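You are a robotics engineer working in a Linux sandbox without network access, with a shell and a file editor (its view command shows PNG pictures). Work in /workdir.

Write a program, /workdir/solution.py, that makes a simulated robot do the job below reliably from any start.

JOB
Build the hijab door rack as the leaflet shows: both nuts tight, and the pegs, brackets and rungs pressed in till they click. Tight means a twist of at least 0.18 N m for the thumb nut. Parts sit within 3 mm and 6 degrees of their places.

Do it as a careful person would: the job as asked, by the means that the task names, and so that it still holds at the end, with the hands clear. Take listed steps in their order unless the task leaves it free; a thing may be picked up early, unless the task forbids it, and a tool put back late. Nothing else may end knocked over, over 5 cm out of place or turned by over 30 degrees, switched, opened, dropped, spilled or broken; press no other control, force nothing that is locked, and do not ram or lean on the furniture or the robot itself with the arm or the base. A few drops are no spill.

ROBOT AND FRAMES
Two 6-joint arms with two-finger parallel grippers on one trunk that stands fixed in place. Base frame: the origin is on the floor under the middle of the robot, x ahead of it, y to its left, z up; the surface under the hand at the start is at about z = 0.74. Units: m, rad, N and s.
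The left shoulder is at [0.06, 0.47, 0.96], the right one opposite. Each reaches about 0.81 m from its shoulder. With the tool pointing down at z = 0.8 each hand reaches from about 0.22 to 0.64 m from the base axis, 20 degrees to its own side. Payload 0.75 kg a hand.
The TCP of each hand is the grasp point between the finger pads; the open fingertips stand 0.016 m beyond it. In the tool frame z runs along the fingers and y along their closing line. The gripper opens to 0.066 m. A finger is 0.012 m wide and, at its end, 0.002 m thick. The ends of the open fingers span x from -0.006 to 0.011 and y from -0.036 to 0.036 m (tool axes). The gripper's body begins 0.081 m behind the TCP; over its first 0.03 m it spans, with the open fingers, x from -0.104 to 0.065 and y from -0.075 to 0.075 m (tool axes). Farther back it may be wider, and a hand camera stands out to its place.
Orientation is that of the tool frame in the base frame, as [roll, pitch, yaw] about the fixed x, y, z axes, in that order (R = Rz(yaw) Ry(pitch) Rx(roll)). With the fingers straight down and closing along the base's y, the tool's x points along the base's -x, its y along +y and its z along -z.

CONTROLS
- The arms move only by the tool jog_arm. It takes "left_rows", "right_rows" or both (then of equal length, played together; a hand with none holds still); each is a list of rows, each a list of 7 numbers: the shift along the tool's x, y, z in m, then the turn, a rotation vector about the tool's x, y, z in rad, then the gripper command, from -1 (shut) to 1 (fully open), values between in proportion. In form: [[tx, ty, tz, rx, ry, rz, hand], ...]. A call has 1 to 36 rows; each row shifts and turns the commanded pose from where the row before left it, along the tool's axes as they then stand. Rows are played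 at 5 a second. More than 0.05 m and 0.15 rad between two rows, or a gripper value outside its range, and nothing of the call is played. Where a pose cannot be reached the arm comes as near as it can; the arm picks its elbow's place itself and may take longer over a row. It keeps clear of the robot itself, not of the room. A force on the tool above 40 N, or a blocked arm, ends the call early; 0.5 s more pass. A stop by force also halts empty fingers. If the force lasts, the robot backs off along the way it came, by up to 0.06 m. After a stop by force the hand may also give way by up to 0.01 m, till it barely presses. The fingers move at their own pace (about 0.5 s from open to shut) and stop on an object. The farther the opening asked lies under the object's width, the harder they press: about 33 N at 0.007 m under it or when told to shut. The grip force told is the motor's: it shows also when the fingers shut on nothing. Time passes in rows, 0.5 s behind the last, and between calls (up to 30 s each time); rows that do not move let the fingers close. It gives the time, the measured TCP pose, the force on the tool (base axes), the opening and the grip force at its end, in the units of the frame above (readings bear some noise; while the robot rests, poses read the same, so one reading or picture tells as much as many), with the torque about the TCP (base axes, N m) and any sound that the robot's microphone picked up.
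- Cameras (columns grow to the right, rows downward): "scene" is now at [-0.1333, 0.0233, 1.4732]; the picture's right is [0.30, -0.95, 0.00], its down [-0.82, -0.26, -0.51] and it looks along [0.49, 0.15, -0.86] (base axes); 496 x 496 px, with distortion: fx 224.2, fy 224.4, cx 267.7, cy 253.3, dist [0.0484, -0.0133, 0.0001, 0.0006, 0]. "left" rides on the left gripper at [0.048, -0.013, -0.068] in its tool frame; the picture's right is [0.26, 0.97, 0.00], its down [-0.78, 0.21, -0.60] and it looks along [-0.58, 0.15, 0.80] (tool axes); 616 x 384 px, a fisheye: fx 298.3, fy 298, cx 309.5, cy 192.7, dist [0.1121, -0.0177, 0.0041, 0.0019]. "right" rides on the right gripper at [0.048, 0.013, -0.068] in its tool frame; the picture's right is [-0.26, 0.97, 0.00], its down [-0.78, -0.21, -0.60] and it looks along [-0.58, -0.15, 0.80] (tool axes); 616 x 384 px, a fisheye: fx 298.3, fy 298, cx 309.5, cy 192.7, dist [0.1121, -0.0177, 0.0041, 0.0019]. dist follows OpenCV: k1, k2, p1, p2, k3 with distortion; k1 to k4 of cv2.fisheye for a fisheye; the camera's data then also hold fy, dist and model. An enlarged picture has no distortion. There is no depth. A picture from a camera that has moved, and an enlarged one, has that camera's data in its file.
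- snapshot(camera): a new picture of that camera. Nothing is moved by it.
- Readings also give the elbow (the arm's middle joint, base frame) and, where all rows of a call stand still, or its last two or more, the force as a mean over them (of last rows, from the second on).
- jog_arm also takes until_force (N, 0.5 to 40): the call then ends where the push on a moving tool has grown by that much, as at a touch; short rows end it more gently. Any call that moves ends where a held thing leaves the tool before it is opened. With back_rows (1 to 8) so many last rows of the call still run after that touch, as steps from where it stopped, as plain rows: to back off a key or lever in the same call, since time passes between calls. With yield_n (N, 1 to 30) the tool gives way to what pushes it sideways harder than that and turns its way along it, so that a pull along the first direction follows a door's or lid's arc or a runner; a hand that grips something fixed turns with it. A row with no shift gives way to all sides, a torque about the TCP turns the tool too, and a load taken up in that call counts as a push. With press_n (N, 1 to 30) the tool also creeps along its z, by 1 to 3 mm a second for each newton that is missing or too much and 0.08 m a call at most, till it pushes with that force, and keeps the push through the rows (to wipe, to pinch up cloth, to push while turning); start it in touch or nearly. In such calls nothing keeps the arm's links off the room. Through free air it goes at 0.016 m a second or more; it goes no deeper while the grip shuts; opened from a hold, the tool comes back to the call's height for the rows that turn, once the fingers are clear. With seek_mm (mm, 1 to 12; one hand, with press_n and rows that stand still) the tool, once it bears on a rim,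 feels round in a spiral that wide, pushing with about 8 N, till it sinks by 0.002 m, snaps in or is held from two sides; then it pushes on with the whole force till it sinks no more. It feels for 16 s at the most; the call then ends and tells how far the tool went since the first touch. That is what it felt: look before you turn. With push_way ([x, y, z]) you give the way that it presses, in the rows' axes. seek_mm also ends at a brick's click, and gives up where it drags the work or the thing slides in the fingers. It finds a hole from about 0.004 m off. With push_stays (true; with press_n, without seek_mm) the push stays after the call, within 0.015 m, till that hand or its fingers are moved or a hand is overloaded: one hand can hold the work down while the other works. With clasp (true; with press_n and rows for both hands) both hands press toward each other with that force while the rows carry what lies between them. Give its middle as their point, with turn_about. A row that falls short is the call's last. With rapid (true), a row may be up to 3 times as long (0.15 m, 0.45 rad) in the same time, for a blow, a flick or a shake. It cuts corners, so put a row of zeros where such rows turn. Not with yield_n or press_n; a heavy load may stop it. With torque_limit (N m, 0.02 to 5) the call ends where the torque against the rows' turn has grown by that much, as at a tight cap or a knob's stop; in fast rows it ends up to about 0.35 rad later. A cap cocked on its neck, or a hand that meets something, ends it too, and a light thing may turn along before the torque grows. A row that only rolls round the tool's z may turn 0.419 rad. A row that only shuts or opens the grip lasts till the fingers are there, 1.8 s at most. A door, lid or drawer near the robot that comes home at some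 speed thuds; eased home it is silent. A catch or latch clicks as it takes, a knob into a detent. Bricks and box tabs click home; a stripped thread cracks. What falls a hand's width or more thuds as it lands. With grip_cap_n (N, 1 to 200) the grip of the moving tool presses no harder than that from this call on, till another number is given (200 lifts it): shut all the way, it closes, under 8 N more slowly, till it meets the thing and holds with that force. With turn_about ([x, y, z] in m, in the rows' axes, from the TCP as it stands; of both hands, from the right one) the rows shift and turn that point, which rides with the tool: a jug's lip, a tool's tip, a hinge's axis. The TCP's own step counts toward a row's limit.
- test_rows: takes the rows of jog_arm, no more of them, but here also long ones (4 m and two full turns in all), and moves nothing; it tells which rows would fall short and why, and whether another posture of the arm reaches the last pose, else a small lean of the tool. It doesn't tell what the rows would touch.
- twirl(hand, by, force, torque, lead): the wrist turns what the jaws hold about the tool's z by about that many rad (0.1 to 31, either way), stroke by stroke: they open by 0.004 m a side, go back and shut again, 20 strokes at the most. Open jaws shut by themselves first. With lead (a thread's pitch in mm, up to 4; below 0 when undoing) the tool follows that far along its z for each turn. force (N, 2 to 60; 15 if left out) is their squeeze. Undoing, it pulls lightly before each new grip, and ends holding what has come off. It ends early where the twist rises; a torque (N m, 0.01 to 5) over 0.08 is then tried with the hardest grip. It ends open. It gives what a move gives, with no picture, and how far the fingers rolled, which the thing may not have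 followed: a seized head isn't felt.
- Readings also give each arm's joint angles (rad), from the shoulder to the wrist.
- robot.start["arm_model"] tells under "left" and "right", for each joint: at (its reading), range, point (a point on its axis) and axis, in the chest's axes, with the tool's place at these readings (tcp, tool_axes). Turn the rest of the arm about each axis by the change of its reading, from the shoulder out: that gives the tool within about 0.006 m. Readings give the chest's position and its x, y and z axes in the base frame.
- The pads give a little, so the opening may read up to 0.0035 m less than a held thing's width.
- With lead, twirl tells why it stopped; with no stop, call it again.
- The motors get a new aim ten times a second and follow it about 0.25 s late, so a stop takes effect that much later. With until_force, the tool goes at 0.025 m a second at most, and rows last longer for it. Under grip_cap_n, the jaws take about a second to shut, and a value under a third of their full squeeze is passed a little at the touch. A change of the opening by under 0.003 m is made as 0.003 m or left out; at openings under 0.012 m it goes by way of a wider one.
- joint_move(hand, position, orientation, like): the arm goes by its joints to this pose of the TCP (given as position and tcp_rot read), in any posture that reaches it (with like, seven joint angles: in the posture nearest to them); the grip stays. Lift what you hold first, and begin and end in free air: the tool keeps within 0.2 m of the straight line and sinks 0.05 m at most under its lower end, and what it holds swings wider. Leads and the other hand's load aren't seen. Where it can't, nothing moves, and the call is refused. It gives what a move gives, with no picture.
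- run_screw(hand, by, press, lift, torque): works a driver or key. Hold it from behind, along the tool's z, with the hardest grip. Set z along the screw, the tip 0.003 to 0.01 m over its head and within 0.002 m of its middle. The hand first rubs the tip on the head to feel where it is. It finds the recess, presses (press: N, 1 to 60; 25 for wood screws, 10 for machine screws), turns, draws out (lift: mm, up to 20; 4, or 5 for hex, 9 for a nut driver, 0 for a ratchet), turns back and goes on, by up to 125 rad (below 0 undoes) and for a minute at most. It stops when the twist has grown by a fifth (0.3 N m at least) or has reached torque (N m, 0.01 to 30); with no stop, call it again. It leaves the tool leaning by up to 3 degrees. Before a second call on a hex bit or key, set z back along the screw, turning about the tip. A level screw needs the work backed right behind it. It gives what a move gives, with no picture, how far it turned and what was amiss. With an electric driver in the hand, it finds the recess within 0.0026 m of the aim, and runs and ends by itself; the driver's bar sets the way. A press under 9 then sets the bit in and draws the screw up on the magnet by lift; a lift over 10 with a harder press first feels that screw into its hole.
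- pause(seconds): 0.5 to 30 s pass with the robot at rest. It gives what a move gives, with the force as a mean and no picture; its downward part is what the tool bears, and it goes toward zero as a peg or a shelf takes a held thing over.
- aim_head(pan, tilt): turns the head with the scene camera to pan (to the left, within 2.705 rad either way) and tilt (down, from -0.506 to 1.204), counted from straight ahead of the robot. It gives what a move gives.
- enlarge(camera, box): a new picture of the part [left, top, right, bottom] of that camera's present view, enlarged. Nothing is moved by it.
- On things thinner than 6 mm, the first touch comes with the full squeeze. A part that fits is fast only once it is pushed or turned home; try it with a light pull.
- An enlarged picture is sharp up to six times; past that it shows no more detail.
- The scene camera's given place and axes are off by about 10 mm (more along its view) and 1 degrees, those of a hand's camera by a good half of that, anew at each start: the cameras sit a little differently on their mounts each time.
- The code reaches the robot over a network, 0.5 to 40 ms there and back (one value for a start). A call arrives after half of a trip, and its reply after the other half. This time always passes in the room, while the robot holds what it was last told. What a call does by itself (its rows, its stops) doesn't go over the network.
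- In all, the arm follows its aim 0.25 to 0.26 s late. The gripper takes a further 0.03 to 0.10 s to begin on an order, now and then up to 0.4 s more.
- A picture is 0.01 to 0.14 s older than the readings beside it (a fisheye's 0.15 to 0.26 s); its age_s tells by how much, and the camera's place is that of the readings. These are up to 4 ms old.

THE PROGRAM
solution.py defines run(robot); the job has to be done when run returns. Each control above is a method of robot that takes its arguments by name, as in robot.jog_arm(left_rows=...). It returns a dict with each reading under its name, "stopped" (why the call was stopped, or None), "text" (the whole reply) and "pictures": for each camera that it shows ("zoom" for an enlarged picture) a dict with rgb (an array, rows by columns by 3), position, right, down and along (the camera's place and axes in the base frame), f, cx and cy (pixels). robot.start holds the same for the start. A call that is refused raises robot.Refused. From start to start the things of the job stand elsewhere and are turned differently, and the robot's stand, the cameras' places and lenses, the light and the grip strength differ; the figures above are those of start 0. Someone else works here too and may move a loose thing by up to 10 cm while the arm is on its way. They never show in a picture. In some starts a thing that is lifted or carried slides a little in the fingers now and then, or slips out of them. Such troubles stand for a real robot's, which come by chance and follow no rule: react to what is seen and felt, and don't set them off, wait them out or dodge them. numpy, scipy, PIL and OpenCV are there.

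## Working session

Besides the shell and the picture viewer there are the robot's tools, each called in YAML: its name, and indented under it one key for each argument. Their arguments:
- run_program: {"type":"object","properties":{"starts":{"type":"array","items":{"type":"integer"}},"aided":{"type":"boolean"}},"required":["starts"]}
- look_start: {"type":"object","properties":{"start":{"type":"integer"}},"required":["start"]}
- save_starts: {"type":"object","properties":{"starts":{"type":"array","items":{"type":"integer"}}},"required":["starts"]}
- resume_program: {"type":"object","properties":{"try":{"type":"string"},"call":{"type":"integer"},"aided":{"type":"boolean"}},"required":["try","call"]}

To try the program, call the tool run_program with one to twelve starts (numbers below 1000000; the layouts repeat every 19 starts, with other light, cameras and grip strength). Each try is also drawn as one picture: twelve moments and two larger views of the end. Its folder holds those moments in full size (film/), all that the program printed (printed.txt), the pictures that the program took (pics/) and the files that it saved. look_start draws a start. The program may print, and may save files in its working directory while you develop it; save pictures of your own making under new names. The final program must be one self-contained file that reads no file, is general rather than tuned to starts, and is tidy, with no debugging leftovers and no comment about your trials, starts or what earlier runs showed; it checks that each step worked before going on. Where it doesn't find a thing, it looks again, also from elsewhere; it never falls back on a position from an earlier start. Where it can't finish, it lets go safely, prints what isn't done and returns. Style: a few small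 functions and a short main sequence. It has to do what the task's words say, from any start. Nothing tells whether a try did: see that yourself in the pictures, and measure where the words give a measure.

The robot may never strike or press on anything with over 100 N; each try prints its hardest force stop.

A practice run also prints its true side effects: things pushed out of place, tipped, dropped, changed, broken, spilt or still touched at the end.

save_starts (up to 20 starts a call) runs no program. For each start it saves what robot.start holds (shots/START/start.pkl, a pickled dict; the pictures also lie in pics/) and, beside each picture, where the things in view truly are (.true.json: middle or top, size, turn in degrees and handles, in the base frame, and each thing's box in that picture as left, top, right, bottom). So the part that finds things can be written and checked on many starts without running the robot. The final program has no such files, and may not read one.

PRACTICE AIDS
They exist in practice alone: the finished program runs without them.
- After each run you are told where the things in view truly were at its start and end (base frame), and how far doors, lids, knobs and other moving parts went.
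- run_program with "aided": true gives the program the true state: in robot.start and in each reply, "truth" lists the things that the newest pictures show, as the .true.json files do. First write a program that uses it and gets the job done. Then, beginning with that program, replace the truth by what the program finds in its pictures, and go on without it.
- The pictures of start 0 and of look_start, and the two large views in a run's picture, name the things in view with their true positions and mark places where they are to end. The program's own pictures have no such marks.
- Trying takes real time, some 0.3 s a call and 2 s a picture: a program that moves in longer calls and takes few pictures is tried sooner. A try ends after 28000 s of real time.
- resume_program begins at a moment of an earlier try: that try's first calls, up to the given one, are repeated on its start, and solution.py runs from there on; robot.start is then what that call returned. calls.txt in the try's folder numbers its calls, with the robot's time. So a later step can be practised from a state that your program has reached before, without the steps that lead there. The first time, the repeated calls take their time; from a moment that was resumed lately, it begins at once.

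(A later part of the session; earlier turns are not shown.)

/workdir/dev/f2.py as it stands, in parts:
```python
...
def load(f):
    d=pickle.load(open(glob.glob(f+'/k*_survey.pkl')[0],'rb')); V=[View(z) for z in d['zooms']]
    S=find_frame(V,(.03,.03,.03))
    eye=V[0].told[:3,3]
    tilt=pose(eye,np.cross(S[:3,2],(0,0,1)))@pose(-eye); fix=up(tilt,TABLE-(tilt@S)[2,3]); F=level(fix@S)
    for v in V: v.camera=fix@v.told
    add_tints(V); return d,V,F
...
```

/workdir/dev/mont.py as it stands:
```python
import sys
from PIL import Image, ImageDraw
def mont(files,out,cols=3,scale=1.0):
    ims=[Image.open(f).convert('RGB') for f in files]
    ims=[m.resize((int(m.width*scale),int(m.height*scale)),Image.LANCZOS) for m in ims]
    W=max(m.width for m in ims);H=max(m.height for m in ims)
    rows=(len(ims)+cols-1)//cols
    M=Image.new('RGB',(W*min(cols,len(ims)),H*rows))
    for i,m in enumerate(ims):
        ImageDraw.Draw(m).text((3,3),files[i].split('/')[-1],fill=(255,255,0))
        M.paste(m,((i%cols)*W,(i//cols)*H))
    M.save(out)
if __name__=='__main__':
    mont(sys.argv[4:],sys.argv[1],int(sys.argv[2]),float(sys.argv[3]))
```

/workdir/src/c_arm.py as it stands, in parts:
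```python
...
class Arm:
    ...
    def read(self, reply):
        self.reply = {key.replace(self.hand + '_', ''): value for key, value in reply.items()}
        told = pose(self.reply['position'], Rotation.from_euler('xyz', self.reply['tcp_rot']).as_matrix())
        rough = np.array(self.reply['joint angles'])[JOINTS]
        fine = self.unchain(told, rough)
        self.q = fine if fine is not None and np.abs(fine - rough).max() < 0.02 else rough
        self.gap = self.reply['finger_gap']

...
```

View /tmp/o.png

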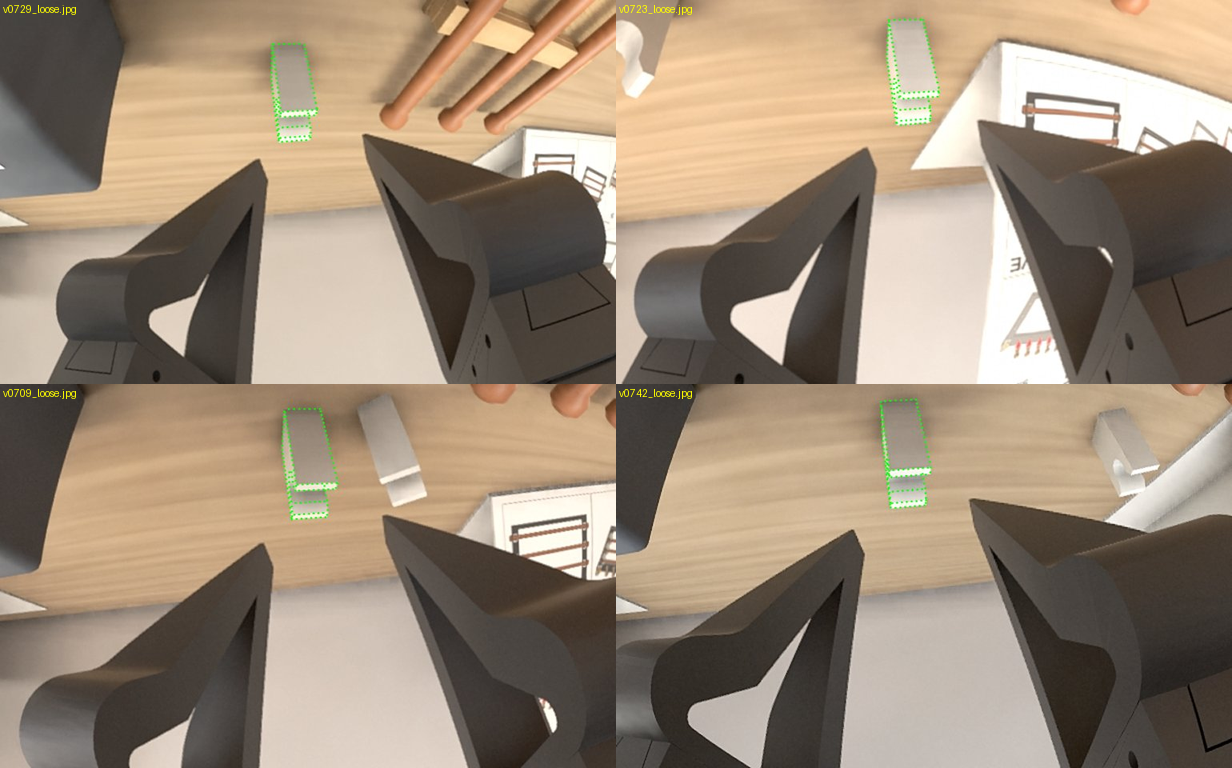

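```bash
cd /workdir; for s in 22 25 32 37; do echo == $s; grep -E -A7 "STAGE bracket" runs/036_start$s/notes.txt | grep -E "STAGE|gripped" | head -6; done; python3 - <<'E'
import pickle
for s,n0 in ((22,737),(25,731),(32,724),(37,759)):
    L=pickle.load(open(f'runs/036_start{s}/log.pkl','rb'))
    for n,name,args,r in L:
        if n in (n0-1,n0) and r.get('truth'): print(s,n,[(x['centre'],x['yaw'],x['tilt']) for x in r['truth'] if 'bracket' in x['name'] and x['centre'][0]>.64],r['right_finger_gap'],r['right_tcp_rot'])
E
```

```text
== 22
[725] STAGE bracket right 4.67 [ 0.66 -0.18  0.74] [0.34 0.14 0.74] 35.00
[737] gripped 15.80 23.93 [ 0.53  0.49  0.   -0.08  0.31 -0.06]
[757] STAGE bracket right 4.67 [ 0.66 -0.17  0.74] [0.34 0.14 0.74] 35.00
[768] gripped 15.80 23.93 [ 2.69  0.34  1.56 -0.15  0.39  0.44]
[788] STAGE bracket right 4.67 [ 0.66 -0.17  0.74] [0.34 0.14 0.74] 35.00
[798] gripped 15.80 23.93 [-2.34  0.05 -1.15 -0.12 -0.49  0.3 ]
== 25
[719] STAGE bracket right 7.09 [ 0.67 -0.07  0.74] [0.35 0.16 0.74] 40.00
[731] gripped 15.70 23.93 [ 1.71  0.17 -0.45 -0.13  0.49  0.97]
[751] STAGE bracket right 7.13 [ 0.67 -0.07  0.74] [0.35 0.16 0.74] 40.00
[762] gripped 15.70 23.93 [ 1.39 -0.16  0.26  0.21  0.22  0.22]
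[782] STAGE bracket right 7.16 [ 0.67 -0.07  0.74] [0.35 0.16 0.74] 40.00
[798] gripped 15.70 23.93 [ 4.33 -2.05  2.47  0.91  0.66 -0.48]
== 32
[705] STAGE bracket right 4.84 [ 0.68 -0.16  0.74] [0.34 0.11 0.74] 35.00
[724] gripped 15.90 23.93 [ 0.57 -0.84 -0.84  0.24  0.24 -0.  ]
[744] STAGE bracket right 4.83 [ 0.68 -0.16  0.74] [0.34 0.11 0.74] 35.00
[754] gripped 15.90 23.93 [ 0.46  0.27 -0.38 -0.31  0.27  0.78]
[774] STAGE bracket right 4.86 [ 0.68 -0.16  0.74] [0.34 0.11 0.74] 35.00
[784] gripped 15.70 23.93 [-1.02  0.07 -0.19  0.08 -0.09 -0.39]
== 37
[738] STAGE bracket right 4.67 [ 0.67 -0.16  0.74] [0.34 0.13 0.74] 35.00
[759] gripped 15.60 23.93 [-1.64  0.57 -0.84 -0.01 -0.31  0.03]
[779] STAGE bracket right 4.67 [ 0.67 -0.16  0.74] [0.34 0.13 0.74] 35.00
[790] gripped 15.60 23.93 [ 1.18 -0.66  1.12  0.49  0.04 -0.46]
[810] STAGE bracket right 4.67 [ 0.67 -0.16  0.74] [0.34 0.13 0.74] 35.00
[820] gripped 15.60 23.93 [ 0.3   0.34  0.76  0.44 -0.15 -1.26]
22 736 [([0.657, -0.17, 0.761], -85.0, 0)] 0.0382 [3.11, 0.59, -2.742]
22 737 [([0.657, -0.17, 0.761], -86.0, 1)] 0.0158 [3.105, 0.589, -2.745]
25 730 [([0.663, -0.085, 0.761], -87.0, 0)] 0.038 [3.098, 0.709, -2.784]
25 731 [([0.663, -0.085, 0.761], -87.0, 1)] 0.0157 [3.101, 0.707, -2.783]
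32 723 [([0.671, -0.124, 0.761], -58.0, 0), ([0.677, -0.163, 0.761], -92.0, 0)] 0.0381 [3.126, 0.618, -2.834]
32 724 [([0.671, -0.124, 0.761], -58.0, 0), ([0.678, -0.164, 0.761], -92.0, 1)] 0.0159 [3.124, 0.614, -2.84]
37 758 [([0.667, -0.04, 0.761], -67.0, 0), ([0.672, -0.164, 0.761], -88.0, 0)] 0.038 [3.133, 0.639, -2.758]
37 759 [([0.667, -0.04, 0.761], -67.0, 0), ([0.674, -0.163, 0.762], -87.0, 1)] 0.0156 [3.124, 0.649, -2.764]
```

```bash
cd /workdir; awk -F'[][]' '$2>=1199 && $2<=1290' runs/036_start20/notes.txt | cut -c1-120 | head -50;  awk -F'[][]' '$2>=1224 && $2<=1280' runs/036_start26/notes.txt | grep -vE "locate|land" | cut -c1-120 | head -24; ls runs/036_start20/v12[0-6]* runs/036_start26/v12[3-7]* | xargs -n1 basename | tr '\n' ' '
```

```text
[1199]   locate 0.90 323 [-0.04  0.08 -0.   -0.06 -0.02  0.04]
[1199]   locate 0.76 368 [-1.54  0.99 -3.18 -1.93  0.87  0.24]
[1199] lies rung 0.76 [-1.54  0.99 -3.18 -1.93  0.87  0.24]
[1199] DONE 15 rung 1436.10
[1199] FETCH rung left 3.92 [ 0.46 -0.04  0.76] [0.35 0.22 0.79] 20.00
[1202]   locate 0.67 335 [ 3.78  2.09 -2.7   0.41 -0.59 -0.55]
[1207]   land 3.97 [ 0.45  1.06 -1.97]
[1209] gripped 10.60 12.00 [ 0.2  -1.25 -0.76  0.12  1.64 -1.42]
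[1214]   locate 0.65 181 [-0.47 -0.7  -1.57 -0.18  0.39 -1.12]
[1214] held rung 0.65 [-0.44 -0.71 -1.57 -0.18  0.39 -1.12]
[1214]   locate 0.94 324 [ 0.13 -0.27 -0.46 -0.04 -0.02 -0.27]
[1219]   land 3.65 [-0.07  0.36 -1.65]
[1221]   feel 11.13 [-1.46 -1.21 10.19]
[1222]   feel 10.19 [-1.47 -0.49 10.21]
[1224]   feel 10.01 [-1.5  -0.17  9.61]
[1226]   feel 7.54 [-2.06 -1.57  6.14]
[1227]   feel 6.14 [-1.98 -1.14  5.65]
[1228] TRY rung 0 6.26
[1230]   locate 0.77 182 [-0.25 -0.35 -1.28  1.56 -2.55 -0.59]
[1230] held rung 0.77 [-0.43 -0.47 -1.25  1.56 -2.55 -0.59]
[1230]   locate 0.93 161 [-0.74  0.77 -0.48  0.04 -0.18 -0.31]
[1230]   in? [-0.11  0.74 10.29]
[1234]   locate 0.68 180 [ 0.16  0.11  0.46  0.04  0.26 -0.05]
[1234] held rung 0.68 [ 0.18  0.11  0.46  0.04  0.26 -0.05]
[1234]   locate 0.94 309 [ 0.18  0.59 -0.25 -0.1   0.    0.04]
[1239]   land 2.91 [-0.77  0.24 -0.91]
[1241]   feel 10.91 [-0.15  0.67  9.92]
[1242]   feel 9.92 [-0.69 -0.59  9.08]
[1243]   feel 9.08 [-1.1  -0.11  8.99]
[1245]   feel 7.75 [-2.16 -0.95  7.47]
[1247]   feel 4.26 [-4.47 -1.16  2.57]
[1248]   feel 2.57 [-3.77 -0.91  2.19]
[1249] TRY rung 1 2.32
[1251]   locate 0.83 181 [-0.47 -0.19 -0.51  1.28 -3.88 -0.65]
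[1251] held rung 0.83 [-0.74 -0.29 -0.46  1.28 -3.88 -0.65]
[1251]   locate 0.91 153 [-0.83  0.38 -0.68  0.02 -0.25 -0.15]
[1251]   in? [-1.75  0.25  7.51]
[1256]   locate 0.88 307 [ 0.56 -0.01 -0.05 -0.1   0.02  0.18]
[1256]   locate 0.87 376 [-1.31  0.85  4.95  1.24 -1.22  0.41]
[1256] lies rung 0.87 [-1.31  0.85  4.95  1.24 -1.22  0.41]
[1261]   land 3.32 [ 0.65 -0.47 -1.33]
[1263]   press 8 [2.6, -1.6, 1.1] [ 1.54 -1.47  0.11] 798.01
[1264]   press 13 [2.3, -1.5, 6.3] [ 1.63 -1.69  0.1 ] 797.91
[1265]   press 18 [0.7, -2.0, 9.2] [ 1.6  -1.78  0.  ] 797.91
[1266]   press 23 [1.9, -1.6, 14.7] [ 1.47 -1.76  0.09] 797.81
[1267]   press 28 [0.6, -0.7, 15.4] [ 1.6  -1.88  0.01] 797.81
[1268]   press 33 [1.9, -0.5, 20.7] [ 1.59 -1.87  0.09] 797.72
[1269]   press 38 [0.4, -1.2, 27.3] [ 1.49 -1.87 -0.  ] 797.72
[1270]   press 43 [-0.3, 1.3, 29.0] [ 1.49 -1.97  0.1 ] 797.62
[1275]   locate 0.89 306 [-0.02  0.1   0.16 -0.07 -0.05  0.01]
[1224] lies rung 0.79 [-0.93  0.52 -1.56 -2.2   0.41  0.13]
[1224] DONE 15 rung 1443.70
[1224] FETCH rung left 3.90 [ 0.43 -0.05  0.76] [0.35 0.21 0.79] 20.00
[1234] gripped 10.50 12.00 [ 0.5   0.38  0.58  0.27 -0.22  0.34]
[1239] held rung 0.79 [-6.38  0.93 -0.63  0.5   0.85  0.26]
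[1245]   feel 10.61 [-2.71 -0.06  6.1 ]
[1246]   feel 6.10 [-2.98  0.15  1.05]
[1247]   feel 1.05 [-2.79  0.17  0.74]
[1249] TRY rung 0 0.83
[1251] held rung 0.78 [-3.75 -0.15  1.57  2.98 -2.13 -1.39]
[1251]   in? [2.08 1.94 3.47]
[1256] lies rung 0.87 [-1.23  1.16  4.64 -2.78 -0.45  0.83]
[1262]   press 8 [0.5, -1.3, 13.8] [-0.01  0.42  0.2 ] 798.15
[1263]   press 13 [0.4, -0.8, 16.6] [-0.11  0.42  0.  ] 798.15
[1264]   press 18 [0.8, -1.4, 19.7] [-0.13  0.45  0.1 ] 798.05
[1265]   press 23 [-1.6, 0.8, 22.5] [-0.13  0.45  0.  ] 798.05
[1266]   press 28 [-2.1, 1.6, 25.0] [-0.14  0.34  0.09] 797.96
[1267]   press 33 [-2.5, 1.5, 31.1] [-0.14  0.33  0.1 ] 797.86
[1268]   press 38 [-2.3, 1.6, 34.7] [-0.14  0.34  0.2 ] 797.65
[1273] lies rung 0.85 [-2.51  1.02  4.86  3.94 -0.75  0.7 ]
[1280]   press 8 [-0.1, 1.8, 12.3] [0.53 0.04 0.1 ] 797.98
v1202_loose.jpg v1214_frame.jpg v1214_held.jpg v1230_frame.jpg v1230_held.jpg v1234_frame.jpg v1234_held.jpg v1251_frame.jpg v1251_held.jpg v1256_frame.jpg v1256_lies.jpg v1239_frame.jpg v1239_held.jpg v1251_frame.jpg v1251_held.jpg v1256_frame.jpg v1256_lies.jpg v1273_frame.jpg v1273_lies.jpg 
```

```bash
cd /workdir; cat > dev/d2.py <<'E'
import pickle,re,sys,numpy as np
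for d in sys.argv[1:]:
    L={n:r for n,_,_,r in pickle.load(open(d+'/log.pkl','rb'))}
    on=False
    for l in open(d+'/notes.txt'):
        if 'FETCH rung' in l: on=True; print(d[-7:],l.strip()[:90]); first=True; loc=True
        if 'DONE' in l: on=False
        if not on: continue
        if 'locate' in l and loc: print('     take',l.strip()[10:]); loc=False
        if 'held' in l and first: print('     ',l.strip())
        if ' feel' in l and first:
            n=int(l[1:l.index(']')]); t=L[n]['truth']; first=False
            f=[x for x in t if 'frame' in x['name']][0]; r=max((x for x in t if x['name']=='rung' and x['centre'][1]>.1),key=lambda x:-x['centre'][0])
            a=np.radians(f['yaw']); v=np.subtract(r['centre'],f['centre'])[:2]*1000
            print('     ',l.strip(),'TRUE axial',round(v@[np.cos(a),np.sin(a)],1),'rung yaw',r['yaw'])
E
python3 dev/d2.py runs/036_start{20,23,26,27,30}; python3 dev/mont.py /tmp/o.png 3 0.7 runs/036_start20/v1202_loose.jpg runs/036_start20/v1214_held.jpg runs/036_start20/v1256_lies.jpg runs/036_start26/v1227_loose.jpg runs/036_start26/v1239_held.jpg runs/036_start26/v1251_held.jpg
```

```text
start20 [1141] FETCH rung left 1.37 [0.46 0.   0.76] [0.41 0.22 0.79] 10.00
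     take ocate 0.69 334 [ 1.76 -0.51 -1.04 -0.17 -0.21 -0.07]
      [1160] held rung 0.70 [-2.98 -0.02  0.37  0.14 -0.12 -0.11]
      [1167]   feel 11.24 [-0.1  -0.36 10.78] TRUE axial -4.4 rung yaw -88.0
start20 [1199] FETCH rung left 3.92 [ 0.46 -0.04  0.76] [0.35 0.22 0.79] 20.00
     take ocate 0.67 335 [ 3.78  2.09 -2.7   0.41 -0.59 -0.55]
      [1214] held rung 0.65 [-0.44 -0.71 -1.57 -0.18  0.39 -1.12]
      [1221]   feel 11.13 [-1.46 -1.21 10.19] TRUE axial -4.5 rung yaw -88.0
start23 [1056] FETCH rung left 5.19 [0.57 0.03 0.76] [0.42 0.24 0.79] 25.00
     take ocate 0.65 343 [ 0.89 -0.51  1.67 -0.1   0.52 -0.11]
      [1078] held rung 0.79 [-0.72  0.54  4.73 -3.65  0.79  0.69]
      [1092]   feel 9.97 [-1.23 -0.97  4.07] TRUE axial -3.0 rung yaw -90.0
start26 [1179] FETCH rung left 1.24 [ 0.43 -0.01  0.76] [0.41 0.21 0.79] 5.00
     take ocate 0.76 361 [ 3.39  0.07 -0.84 -0.32  0.05 -0.2 ]
      [1193] held rung 0.77 [ 0.04  0.53  0.75  0.   -0.59  0.23]
      [1199]   feel 11.41 [-0.73 -1.1   6.23] TRUE axial -4.0 rung yaw -90.0
start26 [1224] FETCH rung left 3.90 [ 0.43 -0.05  0.76] [0.35 0.21 0.79] 20.00
     take ocate 0.72 354 [-1.04  1.79 -3.36 -0.02 -1.18 -0.35]
      [1239] held rung 0.79 [-6.38  0.93 -0.63  0.5   0.85  0.26]
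      [1245]   feel 10.61 [-2.71 -0.06  6.1 ] TRUE axial -8.0 rung yaw -90.0
start27 [1042] FETCH rung left 1.02 [0.45 0.01 0.76] [0.43 0.23 0.79] 0.00
     take ocate 0.77 334 [-2.56  0.43 -0.5  -1.19 -0.68 -0.19]
      [1056] held rung 0.75 [-1.49 -0.9   0.9   2.13  1.27 -0.66]
      [1066]   feel 10.81 [-0.52 -0.43  4.73] TRUE axial 1.6 rung yaw -89.0
start27 [1087] FETCH rung left 2.38 [ 0.45 -0.04  0.76] [0.36 0.23 0.79] 15.00
     take ocate 0.73 338 [ 2.99  2.4  -3.03 -0.11 -0.68 -0.29]
      [1103] held rung 0.75 [-0.08 -0.72 -2.27  0.02  0.42 -0.84]
      [1113]   feel 10.93 [-0.09 -0.71  7.01] TRUE axial -1.5 rung yaw -89.0
start27 [1137] FETCH rung left 7.48 [ 0.44 -0.09  0.76] [0.3  0.23 0.79] 25.00
     take ocate 0.76 338 [ 3.8   4.35 -3.11 -0.65 -0.6   0.22]
      [1154] held rung 0.68 [-3.55 -0.98 -2.71 -0.88  1.17  0.41]
      [1160]   feel 11.41 [-0.33 -0.38  9.9 ] TRUE axial -1.7 rung yaw -89.0
start30 [1104] FETCH rung left 1.41 [0.48 0.01 0.76] [0.43 0.23 0.79] 10.00
     take ocate 0.78 337 [-1.84  0.51 -1.25 -0.69 -0.51 -0.35]
      [1117] held rung 0.75 [ 0.88 -0.22  0.23  2.04 -0.13 -0.49]
      [1123]   feel 10.53 [-1.98 -0.8   5.87] TRUE axial 1.6 rung yaw -88.0
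start30 [1152] FETCH rung left 4.28 [ 0.48 -0.03  0.76] [0.37 0.23 0.79] 20.00
     take ocate 0.76 347 [ 2.74  1.9  -3.75 -0.39 -0.82 -0.38]
      [1176] held rung 0.81 [-0.63 -0.81 -2.46 -0.29  0.71 -1.12]
      [1182]   feel 10.80 [-1.15 -0.79  6.84] TRUE axial -2.5 rung yaw -89.0
start30 [1210] FETCH rung right 5.57 [ 0.48 -0.08  0.76] [0.3  0.23 0.79] 35.00
     take ocate 0.79 329 [ 0.33  5.09 -1.18 -1.13 -0.84 -0.12]
      [1236] held rung 0.73 [-0.62  0.08 -2.42 -0.84  0.77  0.8 ]
      [1243]   feel 9.95 [-2.8  -0.73  2.94] TRUE axial 1.4 rung yaw 91.0
```

View /tmp/o.png

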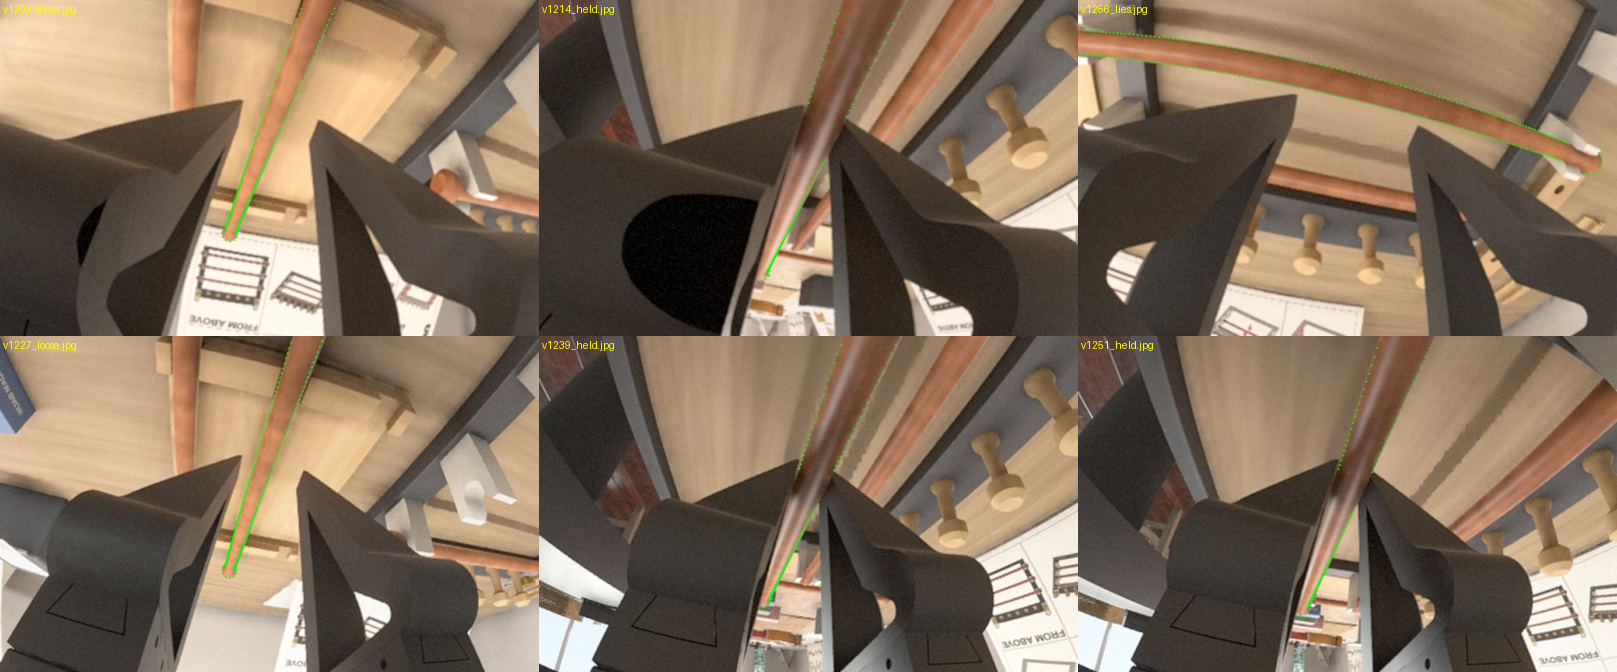

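```bash
cd /workdir; awk -F'[][]' '$2>=530 && $2<=680' runs/036_start26/notes.txt | grep -vE "locate|land" | cut -c1-110 | awk '!/press (13|18|28|33|38) /' | head -60; grep -B22 -A3 "TRY bracket 3" runs/036_start20/notes.txt | grep -vE "locate" | cut -c1-100
```

```text
[532] frame found 0.86 [378.73 209.31 740.04  -0.03  -0.04 -90.  ]
[532] frame moved [380.   205.54] [-3.77 -1.27  0.    0.    0.   -0.  ]
[532] FETCH peg left 0.39 [0.51 0.43 0.75] [0.48 0.11 0.75] 10.00
[541] gripped 19.60 20.00 [ 0.21  0.48 -0.02 -0.69  0.02  0.94]
[545] held peg 0.72 [-0.17 -0.25  0.02  0.4  -0.32 -4.67]
[552]   feel 9.91 [-0.65  0.66  7.42]
[553]   feel 7.42 [-0.67  0.5   5.61]
[554] TRY peg 0 5.61
[556] held peg 0.72 [ 0.08 -0.08 -0.32 -0.29 -0.88  0.05]
[556]   in? [-0.1   0.19  6.14]
[561] lies peg 0.70 [-0.47 -0.02  6.5   1.42 -0.75  1.26]
[567]   press 8 [-0.4, -0.8, 10.6] [1.34 2.02 0.81] 810.03
[573] lies peg 0.74 [-0.42 -0.66  4.36  4.75 -1.48 -1.26]
[580]   press 8 [1.7, 0.0, 10.7] [0.77 0.67 0.22] 808.45
[583]   press 23 [-0.7, 1.2, 21.5] [2.45 1.05 0.31] 807.72
[591] lies peg 0.70 [-0.61 -0.96  4.77  5.83 -2.09 -1.93]
[597]   press 8 [-0.4, -0.8, 9.5] [0.52 0.17 0.27] 808.19
[600]   press 23 [-2.5, 3.2, 21.6] [1.28 0.57 0.41] 807.56
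[604]   press 43 [-1.5, 0.5, 37.5] [3.22 1.7  0.4 ] 806.18
[609] lies peg 0.73 [-0.51 -0.85  3.79  5.33 -1.78  0.13]
[616]   press 8 [2.5, -1.4, 10.7] [-0.36  0.35  0.26] 807.67
[619]   press 23 [1.8, -1.6, 21.3] [0.82 0.26 1.  ] 805.63
[620]   >> jog_arm None ['heard: snap']
[622] TROUBLE the peg does not click in install/press_home
[635] frame found 0.85 [378.84 209.51 740.04  -0.03  -0.03 -89.95]
[638] lies peg 0.74 [-0.41 -0.4   1.38  2.99 -3.05  2.13]
[638] DONE 4 peg 774.80
[638] FETCH peg left 0.00 [0.46 0.44 0.75] [0.48 0.16 0.75] 0.00
[648] gripped 19.60 20.00 [-0.01  0.51  0.82 -0.11  0.11  0.38]
[652] held peg 0.74 [ 0.02 -0.11 -0.08  0.91 -0.55  1.28]
[666]   feel 10.74 [ 0.92 -0.34  8.23]
[667]   feel 8.23 [ 0.79 -0.31  7.33]
[668]   feel 7.33 [ 0.93 -0.35  6.13]
[669] TRY peg 0 6.13
[671] held peg 0.75 [-0.07  0.12  0.26 -0.56  1.   -1.37]
[671]   in? [-0.2   0.13  6.07]
[676] lies peg 0.75 [-0.04 -0.1   6.5   0.48  0.38 -0.02]
[869]   in? [-0.44 -1.48  7.82]
[873] held bracket 0.70 [-0.03  0.04  0.04 -0.01  0.01 -0.16]
[878]   land 3.31 [ 0.31  1.24 -1.31]
[883]   land 3.40 [ 0.34  0.48 -1.4 ]
[885]   feel 6.13 [ 0.15 -0.72  5.93]
[887]   feel 5.94 [ 0.32 -0.58  5.94]
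[889]   feel 6.03 [-0.42 -2.12  6.12]
[890] TRY bracket 2 6.12
[892] held bracket 0.71 [ 0.06 -0.06 -0.08  0.16  0.02  0.14]
[892]   in? [-0.19 -3.91  7.76]
[896] held bracket 0.71 [-0.04  0.04 -0.01 -0.02 -0.03 -0.24]
[901]   land 3.01 [ 0.14 -0.53 -1.01]
[903]   feel 6.04 [-0.45 -0.28  5.84]
[905]   feel 4.45 [-0.79 -3.25  3.25]
[906]   feel 3.25 [-1.05 -3.36  1.95]
[907] TRY bracket 3 1.26
[909] held bracket 0.70 [ 0.01 -0.03 -0.06 -0.04 -0.11  0.2 ]
```

```bash
cd /workdir; awk -F'[][]' '$2>=835 && $2<=915' runs/036_start20/notes.txt | grep -E "FETCH|locate|TRY|in\?" | cut -c1-100; python3 - <<'E'
import pickle,glob
L={n:r for n,_,_,r in pickle.load(open('runs/036_start20/log.pkl','rb'))}
for n in (855,862,866,885,889,903,906,912):
    t=L[n].get('truth') or []
    print(n,[(x['name'][:6],x['centre'],x['yaw'],x['tilt']) for x in t if 'frame' in x['name'] or ('bracket' in x['name'] and x['centre'][1]>.3)])
for d in sorted(glob.glob('runs/036*')):
    th={}
    for n,_,_,r in pickle.load(open(d+'/log.pkl','rb')):
        t=r.get('truth') or []
        for k in ('peg','bracket','plate','nut'):
            v=[x['tilt'] for x in t if k in x['name']]
            if len(v)>=len(th.get(k,[])): th[k]=v
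    print(d,th)
E
python3 dev/mont.py /tmp/o.png 2 0.8 runs/036_start20/v0873_frame.jpg runs/036_start20/v0896_frame.jpg
```

```text
[837]   locate 0.72 286 [ 0.49  0.16 -0.21  0.07  0.44 -0.13]
[837]   locate 0.65 256 [ 0.01 -0.25 -0.37 -0.08 -0.03 -0.16]
[849] TRY bracket 0 6.59
[851]   locate 0.71 284 [ 0.04 -0.07  0.01  0.25  0.16  0.25]
[851]   locate 0.72 76 [ 0.    0.5  -1.56 -0.01  0.    0.07]
[851]   in? [0.47 0.84 7.73]
[855]   locate 0.72 287 [ 0.02  0.01 -0.09 -0.05 -0.08 -0.15]
[855]   locate 0.60 235 [ 1.09 -0.36 -0.01 -0.1  -0.04 -0.55]
[867] TRY bracket 1 6.61
[869]   locate 0.70 284 [-0.02 -0.03  0.08  0.15 -0.    0.27]
[869]   locate 0.70 78 [ 0.    0.04 -1.35 -0.01 -0.02  0.57]
[869]   in? [-0.44 -1.48  7.82]
[873]   locate 0.70 286 [-0.03  0.04  0.04 -0.01  0.01 -0.16]
[873]   locate 0.60 245 [-1.11 -0.36  0.12 -0.09  0.04 -0.34]
[890] TRY bracket 2 6.12
[892]   locate 0.71 285 [ 0.06 -0.05 -0.08  0.16  0.02  0.14]
[892]   locate 0.69 81 [ 1.92  0.12 -1.33 -0.48 -0.48  0.62]
[892]   in? [-0.19 -3.91  7.76]
[896]   locate 0.71 288 [-0.04  0.04 -0.01 -0.02 -0.03 -0.24]
[896]   locate 0.60 235 [-3.38 -0.48  0.01 -0.09 -0.04 -0.23]
[907] TRY bracket 3 1.26
[909]   locate 0.70 285 [ 0.02 -0.03 -0.06 -0.04 -0.11  0.2 ]
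[909]   locate 0.66 88 [ 0.    1.27 -1.9  -0.01 -0.    0.5 ]
[909]   in? [ 0.23 -2.46  3.18]
[914]   locate 0.73 886 [-3.13 -0.4  -1.16 -0.11 -0.17  0.05]
[914]   locate 0.72 181 [-0.54  0.56  1.74 -0.39  0.32 -0.27]
855 [('rack f', [0.388, 0.224, 0.755], -90.0, 0), ('rung b', [0.422, 0.374, 0.775], -88.0, 0), ('rung b', [0.374, 0.35, 0.804], 91.0, 1)]
862 [('rack f', [0.388, 0.224, 0.755], -90.0, 0), ('rung b', [0.422, 0.374, 0.775], -88.0, 0), ('rung b', [0.356, 0.373, 0.782], 90.0, 1)]
866 [('rack f', [0.388, 0.223, 0.755], -89.0, 0), ('rung b', [0.421, 0.374, 0.775], -88.0, 0), ('rung b', [0.356, 0.374, 0.781], 90.0, 0)]
885 [('rack f', [0.387, 0.223, 0.755], -89.0, 0), ('rung b', [0.421, 0.374, 0.775], -88.0, 0), ('rung b', [0.355, 0.373, 0.781], 90.0, 0)]
889 [('rack f', [0.387, 0.223, 0.755], -89.0, 0), ('rung b', [0.419, 0.374, 0.775], -88.0, 0), ('rung b', [0.354, 0.373, 0.781], 91.0, 0)]
903 [('rack f', [0.387, 0.223, 0.755], -89.0, 0), ('rung b', [0.419, 0.374, 0.775], -88.0, 0), ('rung b', [0.355, 0.373, 0.781], 90.0, 0)]
906 [('rack f', [0.385, 0.224, 0.755], -89.0, 0), ('rung b', [0.417, 0.375, 0.775], -88.0, 0), ('rung b', [0.352, 0.374, 0.777], 90.0, 1)]
912 [('rack f', [0.385, 0.224, 0.755], -89.0, 0), ('rung b', [0.417, 0.375, 0.775], -88.0, 0), ('rung b', [0.352, 0.374, 0.776], 91.0, 0)]
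runs/036_start20 {'peg': [0, 0, 0, 0], 'bracket': [0, 0, 0, 0, 0, 0], 'plate': [0, 0], 'nut': []}
runs/036_start22 {'peg': [0, 0, 1, 1], 'bracket': [0, 0, 0, 0, 0, 0], 'plate': [0, 0], 'nut': []}
runs/036_start23 {'peg': [0, 0, 0, 0], 'bracket': [0, 0, 0, 0, 0, 0], 'plate': [0, 0], 'nut': []}
runs/036_start25 {'peg': [0, 0, 0, 0], 'bracket': [0, 0, 0, 0, 0, 0], 'plate': [0, 0], 'nut': []}
runs/036_start26 {'peg': [0, 0, 0, 0], 'bracket': [0, 0, 0, 0, 0, 0], 'plate': [0, 0], 'nut': []}
runs/036_start27 {'peg': [0, 0, 0, 0], 'bracket': [0, 0, 0, 0, 0, 0], 'plate': [0, 0], 'nut': []}
runs/036_start30 {'peg': [0, 0, 0, 0], 'bracket': [0, 0, 0, 0, 0, 0], 'plate': [0, 0], 'nut': []}
runs/036_start32 {'peg': [1, 0, 0, 0], 'bracket': [0, 0, 0, 0, 0, 0], 'plate': [0, 0], 'nut': []}
runs/036_start34 {'peg': [0, 0, 0, 0], 'bracket': [0, 0, 0, 0, 0, 0], 'plate': [0, 0], 'nut': []}
runs/036_start35 {'peg': [0, 0, 0, 0], 'bracket': [0, 0, 0, 0, 0, 0], 'plate': [0, 0], 'nut': []}
runs/036_start36 {'peg': [0, 0, 0, 0], 'bracket': [0, 0, 0, 0, 0, 0], 'plate': [0, 0], 'nut': []}
runs/036_start37 {'peg': [1, 0, 0, 0], 'bracket': [0, 0, 0, 0, 0, 0], 'plate': [0, 0], 'nut': []}
```

View /tmp/o.png

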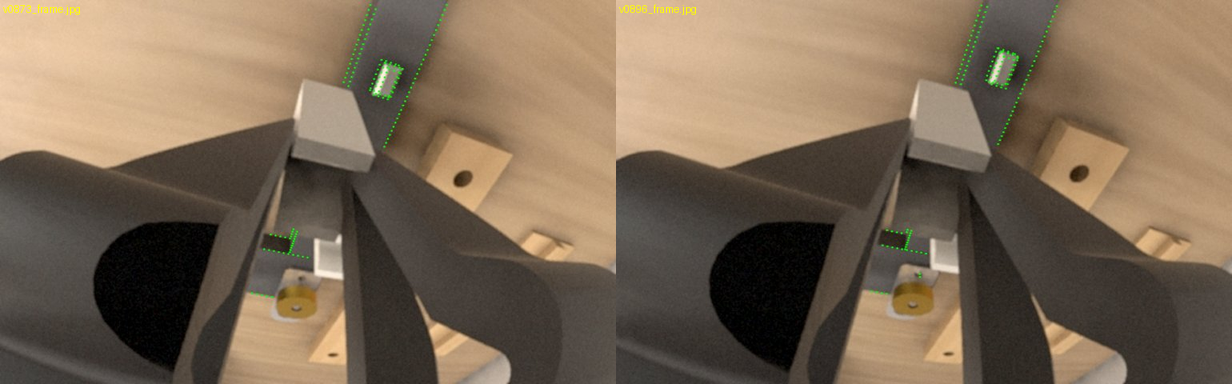

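```bash
cd /workdir; cat > dev/press.py <<'E'
import sys,re,glob
for d in sorted(glob.glob(f'runs/{sys.argv[1]}_*')):
    out=[];cur=[];last=None
    for l in open(d+'/notes.txt'):
        m=re.search(r'press (\d+) \[(.*?)\] \[(.*?)\]',l)
        if m:
            v=[float(x) for x in m[3].split()]; f=int(m[1])
            if f==8: cur.append(None)
            cur[-1]=f'{f}/{(v[0]**2+v[1]**2)**.5:.0f}'
        if 'DONE' in l:
            if cur: out.append(l.split()[3][0]+':'+','.join(cur))
            cur=[]
    print(d[-7:],' '.join(out))
E
python3 dev/press.py 036; grep -h twists runs/036*/notes.txt | sed 's/.*twists//' | awk -F']' '{n=split($1,a," "); printf "%s %s %s | ", a[n-2],a[n-1],a[n]} END{print ""}'; grep -h "lies nut" runs/036_start2[0-7]/notes.txt | awk '$7<0.7' | cut -c1-80 | head -20; grep -h holding runs/036*/notes.txt | cut -c1-70 | head -24
```

```text
start20 p:18/2 p:18/1 p:18/2 p:18/2 p:18/1 b:18/0 b:18/1 b:18/1 b:13/1 b:18/0 b:13/1 r:33/2
start22 p:13/1 p:13/1 p:13/0 p:18/1 p:18/1
start23 p:18/2 p:13/1 p:13/1 p:13/0 p:13/0 b:13/1 b:13/1 b:13/0 b:13/1 b:13/1 r:23/1
start25 p:18/1 p:18/1 p:18/0 p:18/1 p:18/0
start26 p:13/4,38/4,43/4,28/1 p:18/3 p:18/1 p:18/1 p:13/2 b:13/2 b:13/1 b:13/1 b:13/1 b:8/1 b:13/1 r:23/0
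start27 p:18/1 p:13/3 p:13/2 p:13/1 p:13/1 b:13/0 b:13/1 b:13/1 b:18/0 b:13/0 r:18/2 r:23/0 r:13/1
start30 p:13/1 p:18/1 p:18/0 p:18/1 p:18/1 b:13/1 b:8/0 b:13/1 b:13/0 b:18/1 b:13/1 r:28/1 r:23/1 r:28/0
start32 p:18/3 p:18/1 p:18/2 p:18/1 p:18/0
start34 
start35 
start36 
start37 p:18/1 p:18/2 p:18/0 p:18/1 p:18/1
0.23 0.28 0.34 | 0.23 0.25 0.32 | 0.06 0.29 0.27 | 0.22 0.15 0.37 | 0.22 0.27 0.34 | -0.11 0.32 0.38 | 0.18 0.31 0.25 | 0.24 0.28 0.26 | 0.24 0.28 0.29 | 0.25 0.31 0.38 | -0.1 0.24 0.32 | 0.24 0.15 0.35 | 0.22 0.32 0.34 | 0.07 0.02 0.32 | 0.1 0.1 0.32 | 0. 0.3 0.38 | 0.15 0.31 0.3 | 0.23 0.29 0.28 | 0.16 0.29 0.35 | 0.24 0.32 0.29 | 0.1 0.09 0.37 | 
[278] lies nut 0.84 [-0.77  0.39  0.58  0.69  0.25 -2.95]
[297] lies nut 0.88 [-0.03  0.99 -0.49  2.65 -0.28  7.59]
[442] lies nut 0.81 [-0.98 -0.09  0.04  0.31  0.71 -0.59]
[276] lies nut 0.88 [-1.1   0.21 -0.15  0.62  0.87  8.7 ]
[434] lies nut 0.86 [-0.74  0.04  0.15  0.04 -0.26 -2.32]
[451] lies nut 0.82 [ 0.13  0.3   0.14 -0.63 -0.15  5.48]
[278] lies nut 0.86 [-0.83  0.15 -0.18  0.09  0.38  3.67]
[294] lies nut 0.92 [-0.27  0.96 -0.65  1.28  0.32  6.18]
[454] lies nut 0.81 [-1.03 -0.05 -0.19 -0.12  0.84 -7.92]
[295] lies nut 0.87 [-0.5   0.22  0.33  0.71  0.02  1.05]
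[312] lies nut 0.79 [ 0.11  0.41 -0.16  0.45  0.49 -2.07]
[447] lies nut 0.82 [-0.68  0.06  0.38  0.52  0.33 -1.19]
[462] lies nut 0.90 [-0.08  0.67 -0.5   0.49 -0.02  5.76]
[281] lies nut 0.88 [-0.83  0.07  0.19  0.22  0.56  4.86]
[297] lies nut 0.92 [-0.22  0.81 -0.46  0.79  0.66  7.08]
[492] lies nut 0.83 [-1.1   0.07 -0.14  0.04  0.92  4.16]
[509] lies nut 0.88 [-0.16  0.61 -0.34  0.35  0.23  1.61]
[276] lies nut 0.87 [-0.64  0.24  0.02  0.5   0.24 -0.69]
[294] lies nut 0.87 [ 0.1   0.51 -0.25  1.45  0.59  9.69]
[429] lies nut 0.87 [-0.74  0.    0.19 -0.    0.2   1.92]
[192] holding [-0.96 -0.25 -0.71] [-2.9, -4.4, 10.1]
[349] holding [ 1.78  1.39 -2.69] [0.8, 2.8, 1.8]
[186] holding [ 0.72  0.95 -2.07] [3.2, 5.0, 1.2]
[337] holding [-0.43  1.16 -1.84] [2.4, 5.6, 1.7]
[193] holding [-0.26 -0.16 -1.48] [-0.7, 1.3, 4.5]
[340] holding [-1.25  0.57 -0.68] [2.6, 4.7, 4.3]
[204] holding [ 0.47  0.51 -1.9 ] [3.5, 4.5, 3.5]
[352] holding [-0.68  0.15 -1.2 ] [2.5, 3.5, 1.3]
[182] holding [-2.15 -0.28 -0.39] [3.0, 4.5, 3.5]
[397] holding [ 0.2  -0.24 -2.21] [1.1, 3.9, 5.5]
[192] holding [ 1.26  0.42 -2.33] [2.3, 5.6, 3.8]
[337] holding [ 0.29  0.41 -1.99] [1.4, 4.9, 4.4]
[185] holding [-0.87  0.42 -0.76] [1.2, 2.2, 3.8]
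[336] holding [ 0.89  0.04 -1.69] [0.9, 1.3, 5.1]
[173] holding [-1.82 -0.37 -0.78] [2.1, 3.8, 2.9]
[344] holding [-1.21 -1.53 -0.78] [-2.2, -1.6, 9.2]
[185] holding [-0.85 -0.76 -0.58] [-0.6, 1.7, 4.2]
[218] holding [-1.68  0.85 -1.17] [1.2, 3.3, 4.4]
[201] holding [-1.32  0.53 -1.07] [2.2, 2.7, 3.5]
[196] holding [-0.51  1.22 -0.69] [2.5, 3.7, 2.8]
[352] holding [-0.15  0.04 -1.3 ] [1.8, 2.9, 1.9]
```

```bash
cd /workdir; grep -h twists runs/036*/notes.txt | sed 's/.*twists//; s/  */ /g; s/0\./\./g' | cut -c1-190; python3 - <<'E'
import pickle,re
for s,k in ((32,0),(30,1),(37,1)):
    ns=[int(l[1:l.index(']')]) for l in open(f'runs/036_start{s}/notes.txt') if 'twists' in l]; n0=ns[k]
    for n,name,a,r in pickle.load(open(f'runs/036_start{s}/log.pkl','rb')):
        if n0-4<=n<=n0+1: print(s,n,r['left_ft_torque'],r['left_contact_force'],r['left_finger_gap'],r['left_joint angles'][6])
E
```

```text
 [. . .04 .04 .03 .05 .07 .15 .18 .23 .28 .34] [.07 .08 .06 .03 .12 .09 .08 .09]
 [ . . -.01 .03 -.01 -.03 .02 .11 .14 .21 .23 .25 .32] [.07 .08 .08 .1 .11 .07 .09]
 [ . . -.06 -.07 -.03 -.04 -.06 .06 .29 .27] [.07 .16 .15 .13 .13 .11 .16 .1 ]
 [ . . -.03 -.02 . -.01 -.03 .14 .2 .22 .15 .37] [.07 .08 .13 .1 .1 .1 .11]
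 [. . .05 .06 .04 .07 .06 .17 .22 .27 .34] [.07 .1 .06 .04 .13 .11 .09 .05]
 [ . . -.03 -.02 -.02 .1 .24 .18 .1 -.11 .32 .38] [.07 .06 .02 .11 .11 .1 .1 .1 .06]
 [ . . -.02 -.08 -.06 -.07 . .16 .18 .31 .25] [.07 .12 .12 .07 .1 .08 .12 .12]
 [ . . -.06 -.04 .01 .04 .08 .24 .28 .26] [.07 .11 .07 .05 .13 .1 .1 .09]
 [. . . .02 . . .08 .15 .24 .28 .29] [.07 .11 .1 .14 .05 .12 .1 .11]
 [ . . -.04 -.01 -.01 -.01 .08 .13 .17 .25 .31 .38] [.07 .06 .07 .12 .14 .09 .11 .13]
 [ . . .02 -.02 -.01 -.02 .07 .11 .07 -.1 .24 .32] [.07 .1 .09 .13 .11 .11 .06 .12]
 [. . .01 . .01 .01 .02 .07 .24 .15 .35] [.07 .08 .11 .14 .05 .07 .07 .12]
 [ . . .02 .01 -.01 .04 .02 .12 .11 .22 .32 .34] [.07 .06 .09 .07 .06 .04 .08 .03]
 [ . . -.04 -.01 -.03 .08 .11 .11 .16 .16 .07 .02 .32] [.07 .07 .13 .06 .08 .07 .06 .09]
 [. . .04 .02 . .06 . .16 .11 .1 .1 .32] [.07 .11 .12 .16 .06 .05 .06 .09]
 [ . . -.02 -.04 . .02 .1 .01 . .3 .38] [.07 .06 .09 .13 .11 .09 .09]
 [ . . .01 .01 -.04 .03 .06 .16 .15 .31 .3 ] [.07 .1 .11 .04 .04 .12 .15 .08]
 [. . .01 .01 .01 .08 .08 .11 .14 .18 .23 .29 .28] [.07 .04 .08 .05 .11 .04 .06 .11]
 [. . .01 . .02 .05 .07 .09 .19 .16 .29 .35] [.07 .09 .02 .07 .11 .07 .05 .06]
 [. . .02 .02 .03 . .04 .12 .12 .14 .18 .24 .32 .29] [.07 .13 .13 .09 .07 .07 .05 .08]
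 [ . . -.01 .02 -.02 .05 .07 .18 .13 .1 .09 .37] [.07 .11 .13 .09 .07 .12 .09 .05]
32 268 [-0.04, -0.13, 0.24] [1.0, -1.3, -0.6] 0.027 1.295
32 269 [0.05, 0.16, 0.19] [1.9, -0.4, -0.7] 0.0267 1.222
32 270 [0.0, -0.02, 0.18] [0.8, -0.2, -0.3] 0.0265 1.155
32 271 [0.02, 0.02, 0.18] [0.6, -0.9, -0.4] 0.0251 0.941
32 272 [0.12, -0.01, 0.4] [0.2, -1.7, 0.5] 0.0251 0.737
32 273 [-0.02, 0.07, 0.1] [3.3, -0.4, -0.7] 0.0421 0.724
30 449 [0.0, -0.11, 0.23] [0.9, -2.4, 0.8] 0.0269 1.354
30 450 [0.08, 0.18, 0.23] [6.7, -6.9, 1.0] 0.0269 1.293
30 451 [-0.23, -0.17, 0.14] [-5.3, 5.9, -0.3] 0.0265 1.215
30 452 [0.09, 0.04, 0.09] [2.8, -2.3, -0.7] 0.025 1.004
30 453 [0.06, -0.13, 0.39] [-3.2, 2.6, 0.2] 0.025 0.806
30 454 [-0.03, 0.05, 0.04] [2.5, -2.1, -1.3] 0.0421 0.794
37 464 [-0.04, -0.11, 0.27] [-1.3, -0.5, -0.5] 0.027 1.26
37 465 [0.01, 0.09, 0.22] [3.7, -2.5, -0.3] 0.027 1.189
37 466 [0.05, 0.09, 0.19] [4.6, -3.5, 0.1] 0.0266 1.119
37 467 [-0.07, -0.04, 0.18] [4.3, -3.6, 0.5] 0.0251 0.904
37 468 [0.02, -0.1, 0.46] [0.0, -0.8, 0.8] 0.0251 0.703
37 469 [-0.02, 0.06, 0.12] [5.4, -5.2, -1.3] 0.0422 0.691
```

```bash
cd /workdir; cat > dev/tw.py <<'E'
import pickle,re,sys,glob,numpy as np
for d in sorted(glob.glob(f'runs/{sys.argv[1]}_*')):
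    L=pickle.load(open(d+'/log.pkl','rb')); N=open(d+'/notes.txt').read().split('\n')
    for i,l in enumerate(N):
        if 'twists' in l:
            n1=int(l[1:l.index(']')]); n0=[int(x[1:x.index(']')]) for x in N[:i] if 'stroke' in x][-1]
            R=[r for n,_,_,r in L if n0<=n<=n1]; q=R[-1]['left_joint angles'][6]
            print(d[-2:],' '.join(f"{np.degrees(q-r['left_joint angles'][6]):.0f}:{r['left_ft_torque'][2]*100:.0f}/{r['left_finger_gap']*1e4-250:.0f}" for r in R[-9:]),'| first gap',round(R[0]['left_finger_gap']*1e4-250),'F',R[-1]['left_grip_force'])
E
python3 dev/tw.py 036
```

```text
20 -63:12/1 -51:11/1 -39:13/1 -27:15/1 -16:23/-1 -12:26/-1 -8:31/-1 -4:36/1 0:42/1 | first gap 1 F 32.5
20 -55:7/-1 -43:5/-1 -31:10/-1 -19:19/-1 -15:22/-1 -11:29/-1 -8:31/-1 -4:33/1 0:40/1 | first gap -1 F 33.7
22 -87:-2/2 -75:7/2 -64:6/2 -52:10/2 -40:9/2 -28:7/2 -16:19/2 -4:42/2 0:40/2 | first gap 2 F 32.4
22 -63:8/-2 -51:10/-2 -40:9/-2 -27:7/-2 -16:24/-2 -12:30/-2 -8:32/-2 -4:25/-2 0:47/-2 | first gap 2 F 32.8
23 -71:13/1 -59:14/1 -48:12/1 -36:15/1 -23:14/1 -12:25/1 -8:30/1 -4:35/1 0:42/1 | first gap 1 F 32.7
23 -72:8/17 -59:8/17 -47:20/17 -36:34/17 -32:28/21 -28:20/17 -15:-1/4 -4:42/1 0:48/1 | first gap 17 F 33.2
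25 -71:9/2 -60:3/-1 -47:5/-1 -36:4/-1 -23:11/-1 -11:27/-1 -8:29/-1 -4:42/-1 0:36/2 | first gap 2 F 32.7
25 -79:5/2 -68:4/2 -55:5/-1 -44:11/-1 -31:13/-1 -20:18/-1 -8:33/-1 -4:37/-1 0:35/2 | first gap 2 F 32.8
26 -71:11/0 -59:13/0 -47:11/0 -35:11/0 -23:19/0 -12:26/0 -8:35/0 -4:38/0 0:39/0 | first gap 0 F 33.0
26 -63:9/0 -51:9/0 -39:9/0 -27:18/0 -15:23/0 -11:27/0 -8:35/0 -4:41/0 0:48/2 | first gap 0 F 33.0
27 -79:9/19 -67:10/19 -55:9/19 -43:17/19 -31:22/19 -27:17/17 -14:1/2 -3:34/-1 0:43/1 | first gap 19 F 33.1
27 -79:9/-1 -67:8/-1 -55:9/-1 -43:9/-1 -31:10/-1 -20:14/-1 -8:32/-1 -4:23/1 0:43/1 | first gap -1 F 32.6
30 -63:8/0 -51:6/0 -39:10/0 -27:9/0 -15:19/0 -12:17/0 -8:28/0 -4:38/0 0:41/0 | first gap 0 F 33.0
30 -64:4/19 -51:15/19 -40:18/19 -36:18/19 -31:23/19 -28:23/19 -23:14/15 -11:9/0 0:39/0 | first gap 19 F 33.7
32 -80:10/20 -68:8/20 -56:14/20 -44:8/20 -32:24/20 -28:19/17 -24:18/15 -12:18/1 0:40/1 | first gap 20 F 32.0
32 -88:7/20 -75:5/20 -63:9/20 -52:11/20 -39:19/20 -27:10/17 -15:9/1 -4:39/1 0:47/1 | first gap 20 F 33.0
34 -72:10/-1 -60:10/-1 -48:5/-1 -35:12/-1 -24:15/-1 -12:25/-1 -8:24/-1 -4:40/-1 0:39/-1 | first gap 8 F 32.7
35 -55:8/1 -43:15/1 -31:15/1 -19:18/1 -16:21/1 -11:25/1 -8:30/1 -4:36/1 0:34/1 | first gap 5 F 28.2
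36 -71:7/1 -59:9/1 -48:12/1 -35:14/1 -23:16/0 -12:26/-1 -8:23/-1 -4:36/-1 0:42/0 | first gap 1 F 32.8
37 -48:8/1 -36:12/1 -24:20/1 -20:20/1 -16:22/1 -12:26/1 -8:32/1 -4:39/1 0:37/1 | first gap 1 F 32.5
37 -80:11/20 -67:7/20 -56:14/20 -44:16/20 -32:27/20 -28:22/20 -24:19/16 -12:18/1 0:46/1 | first gap 20 F 33.2
```

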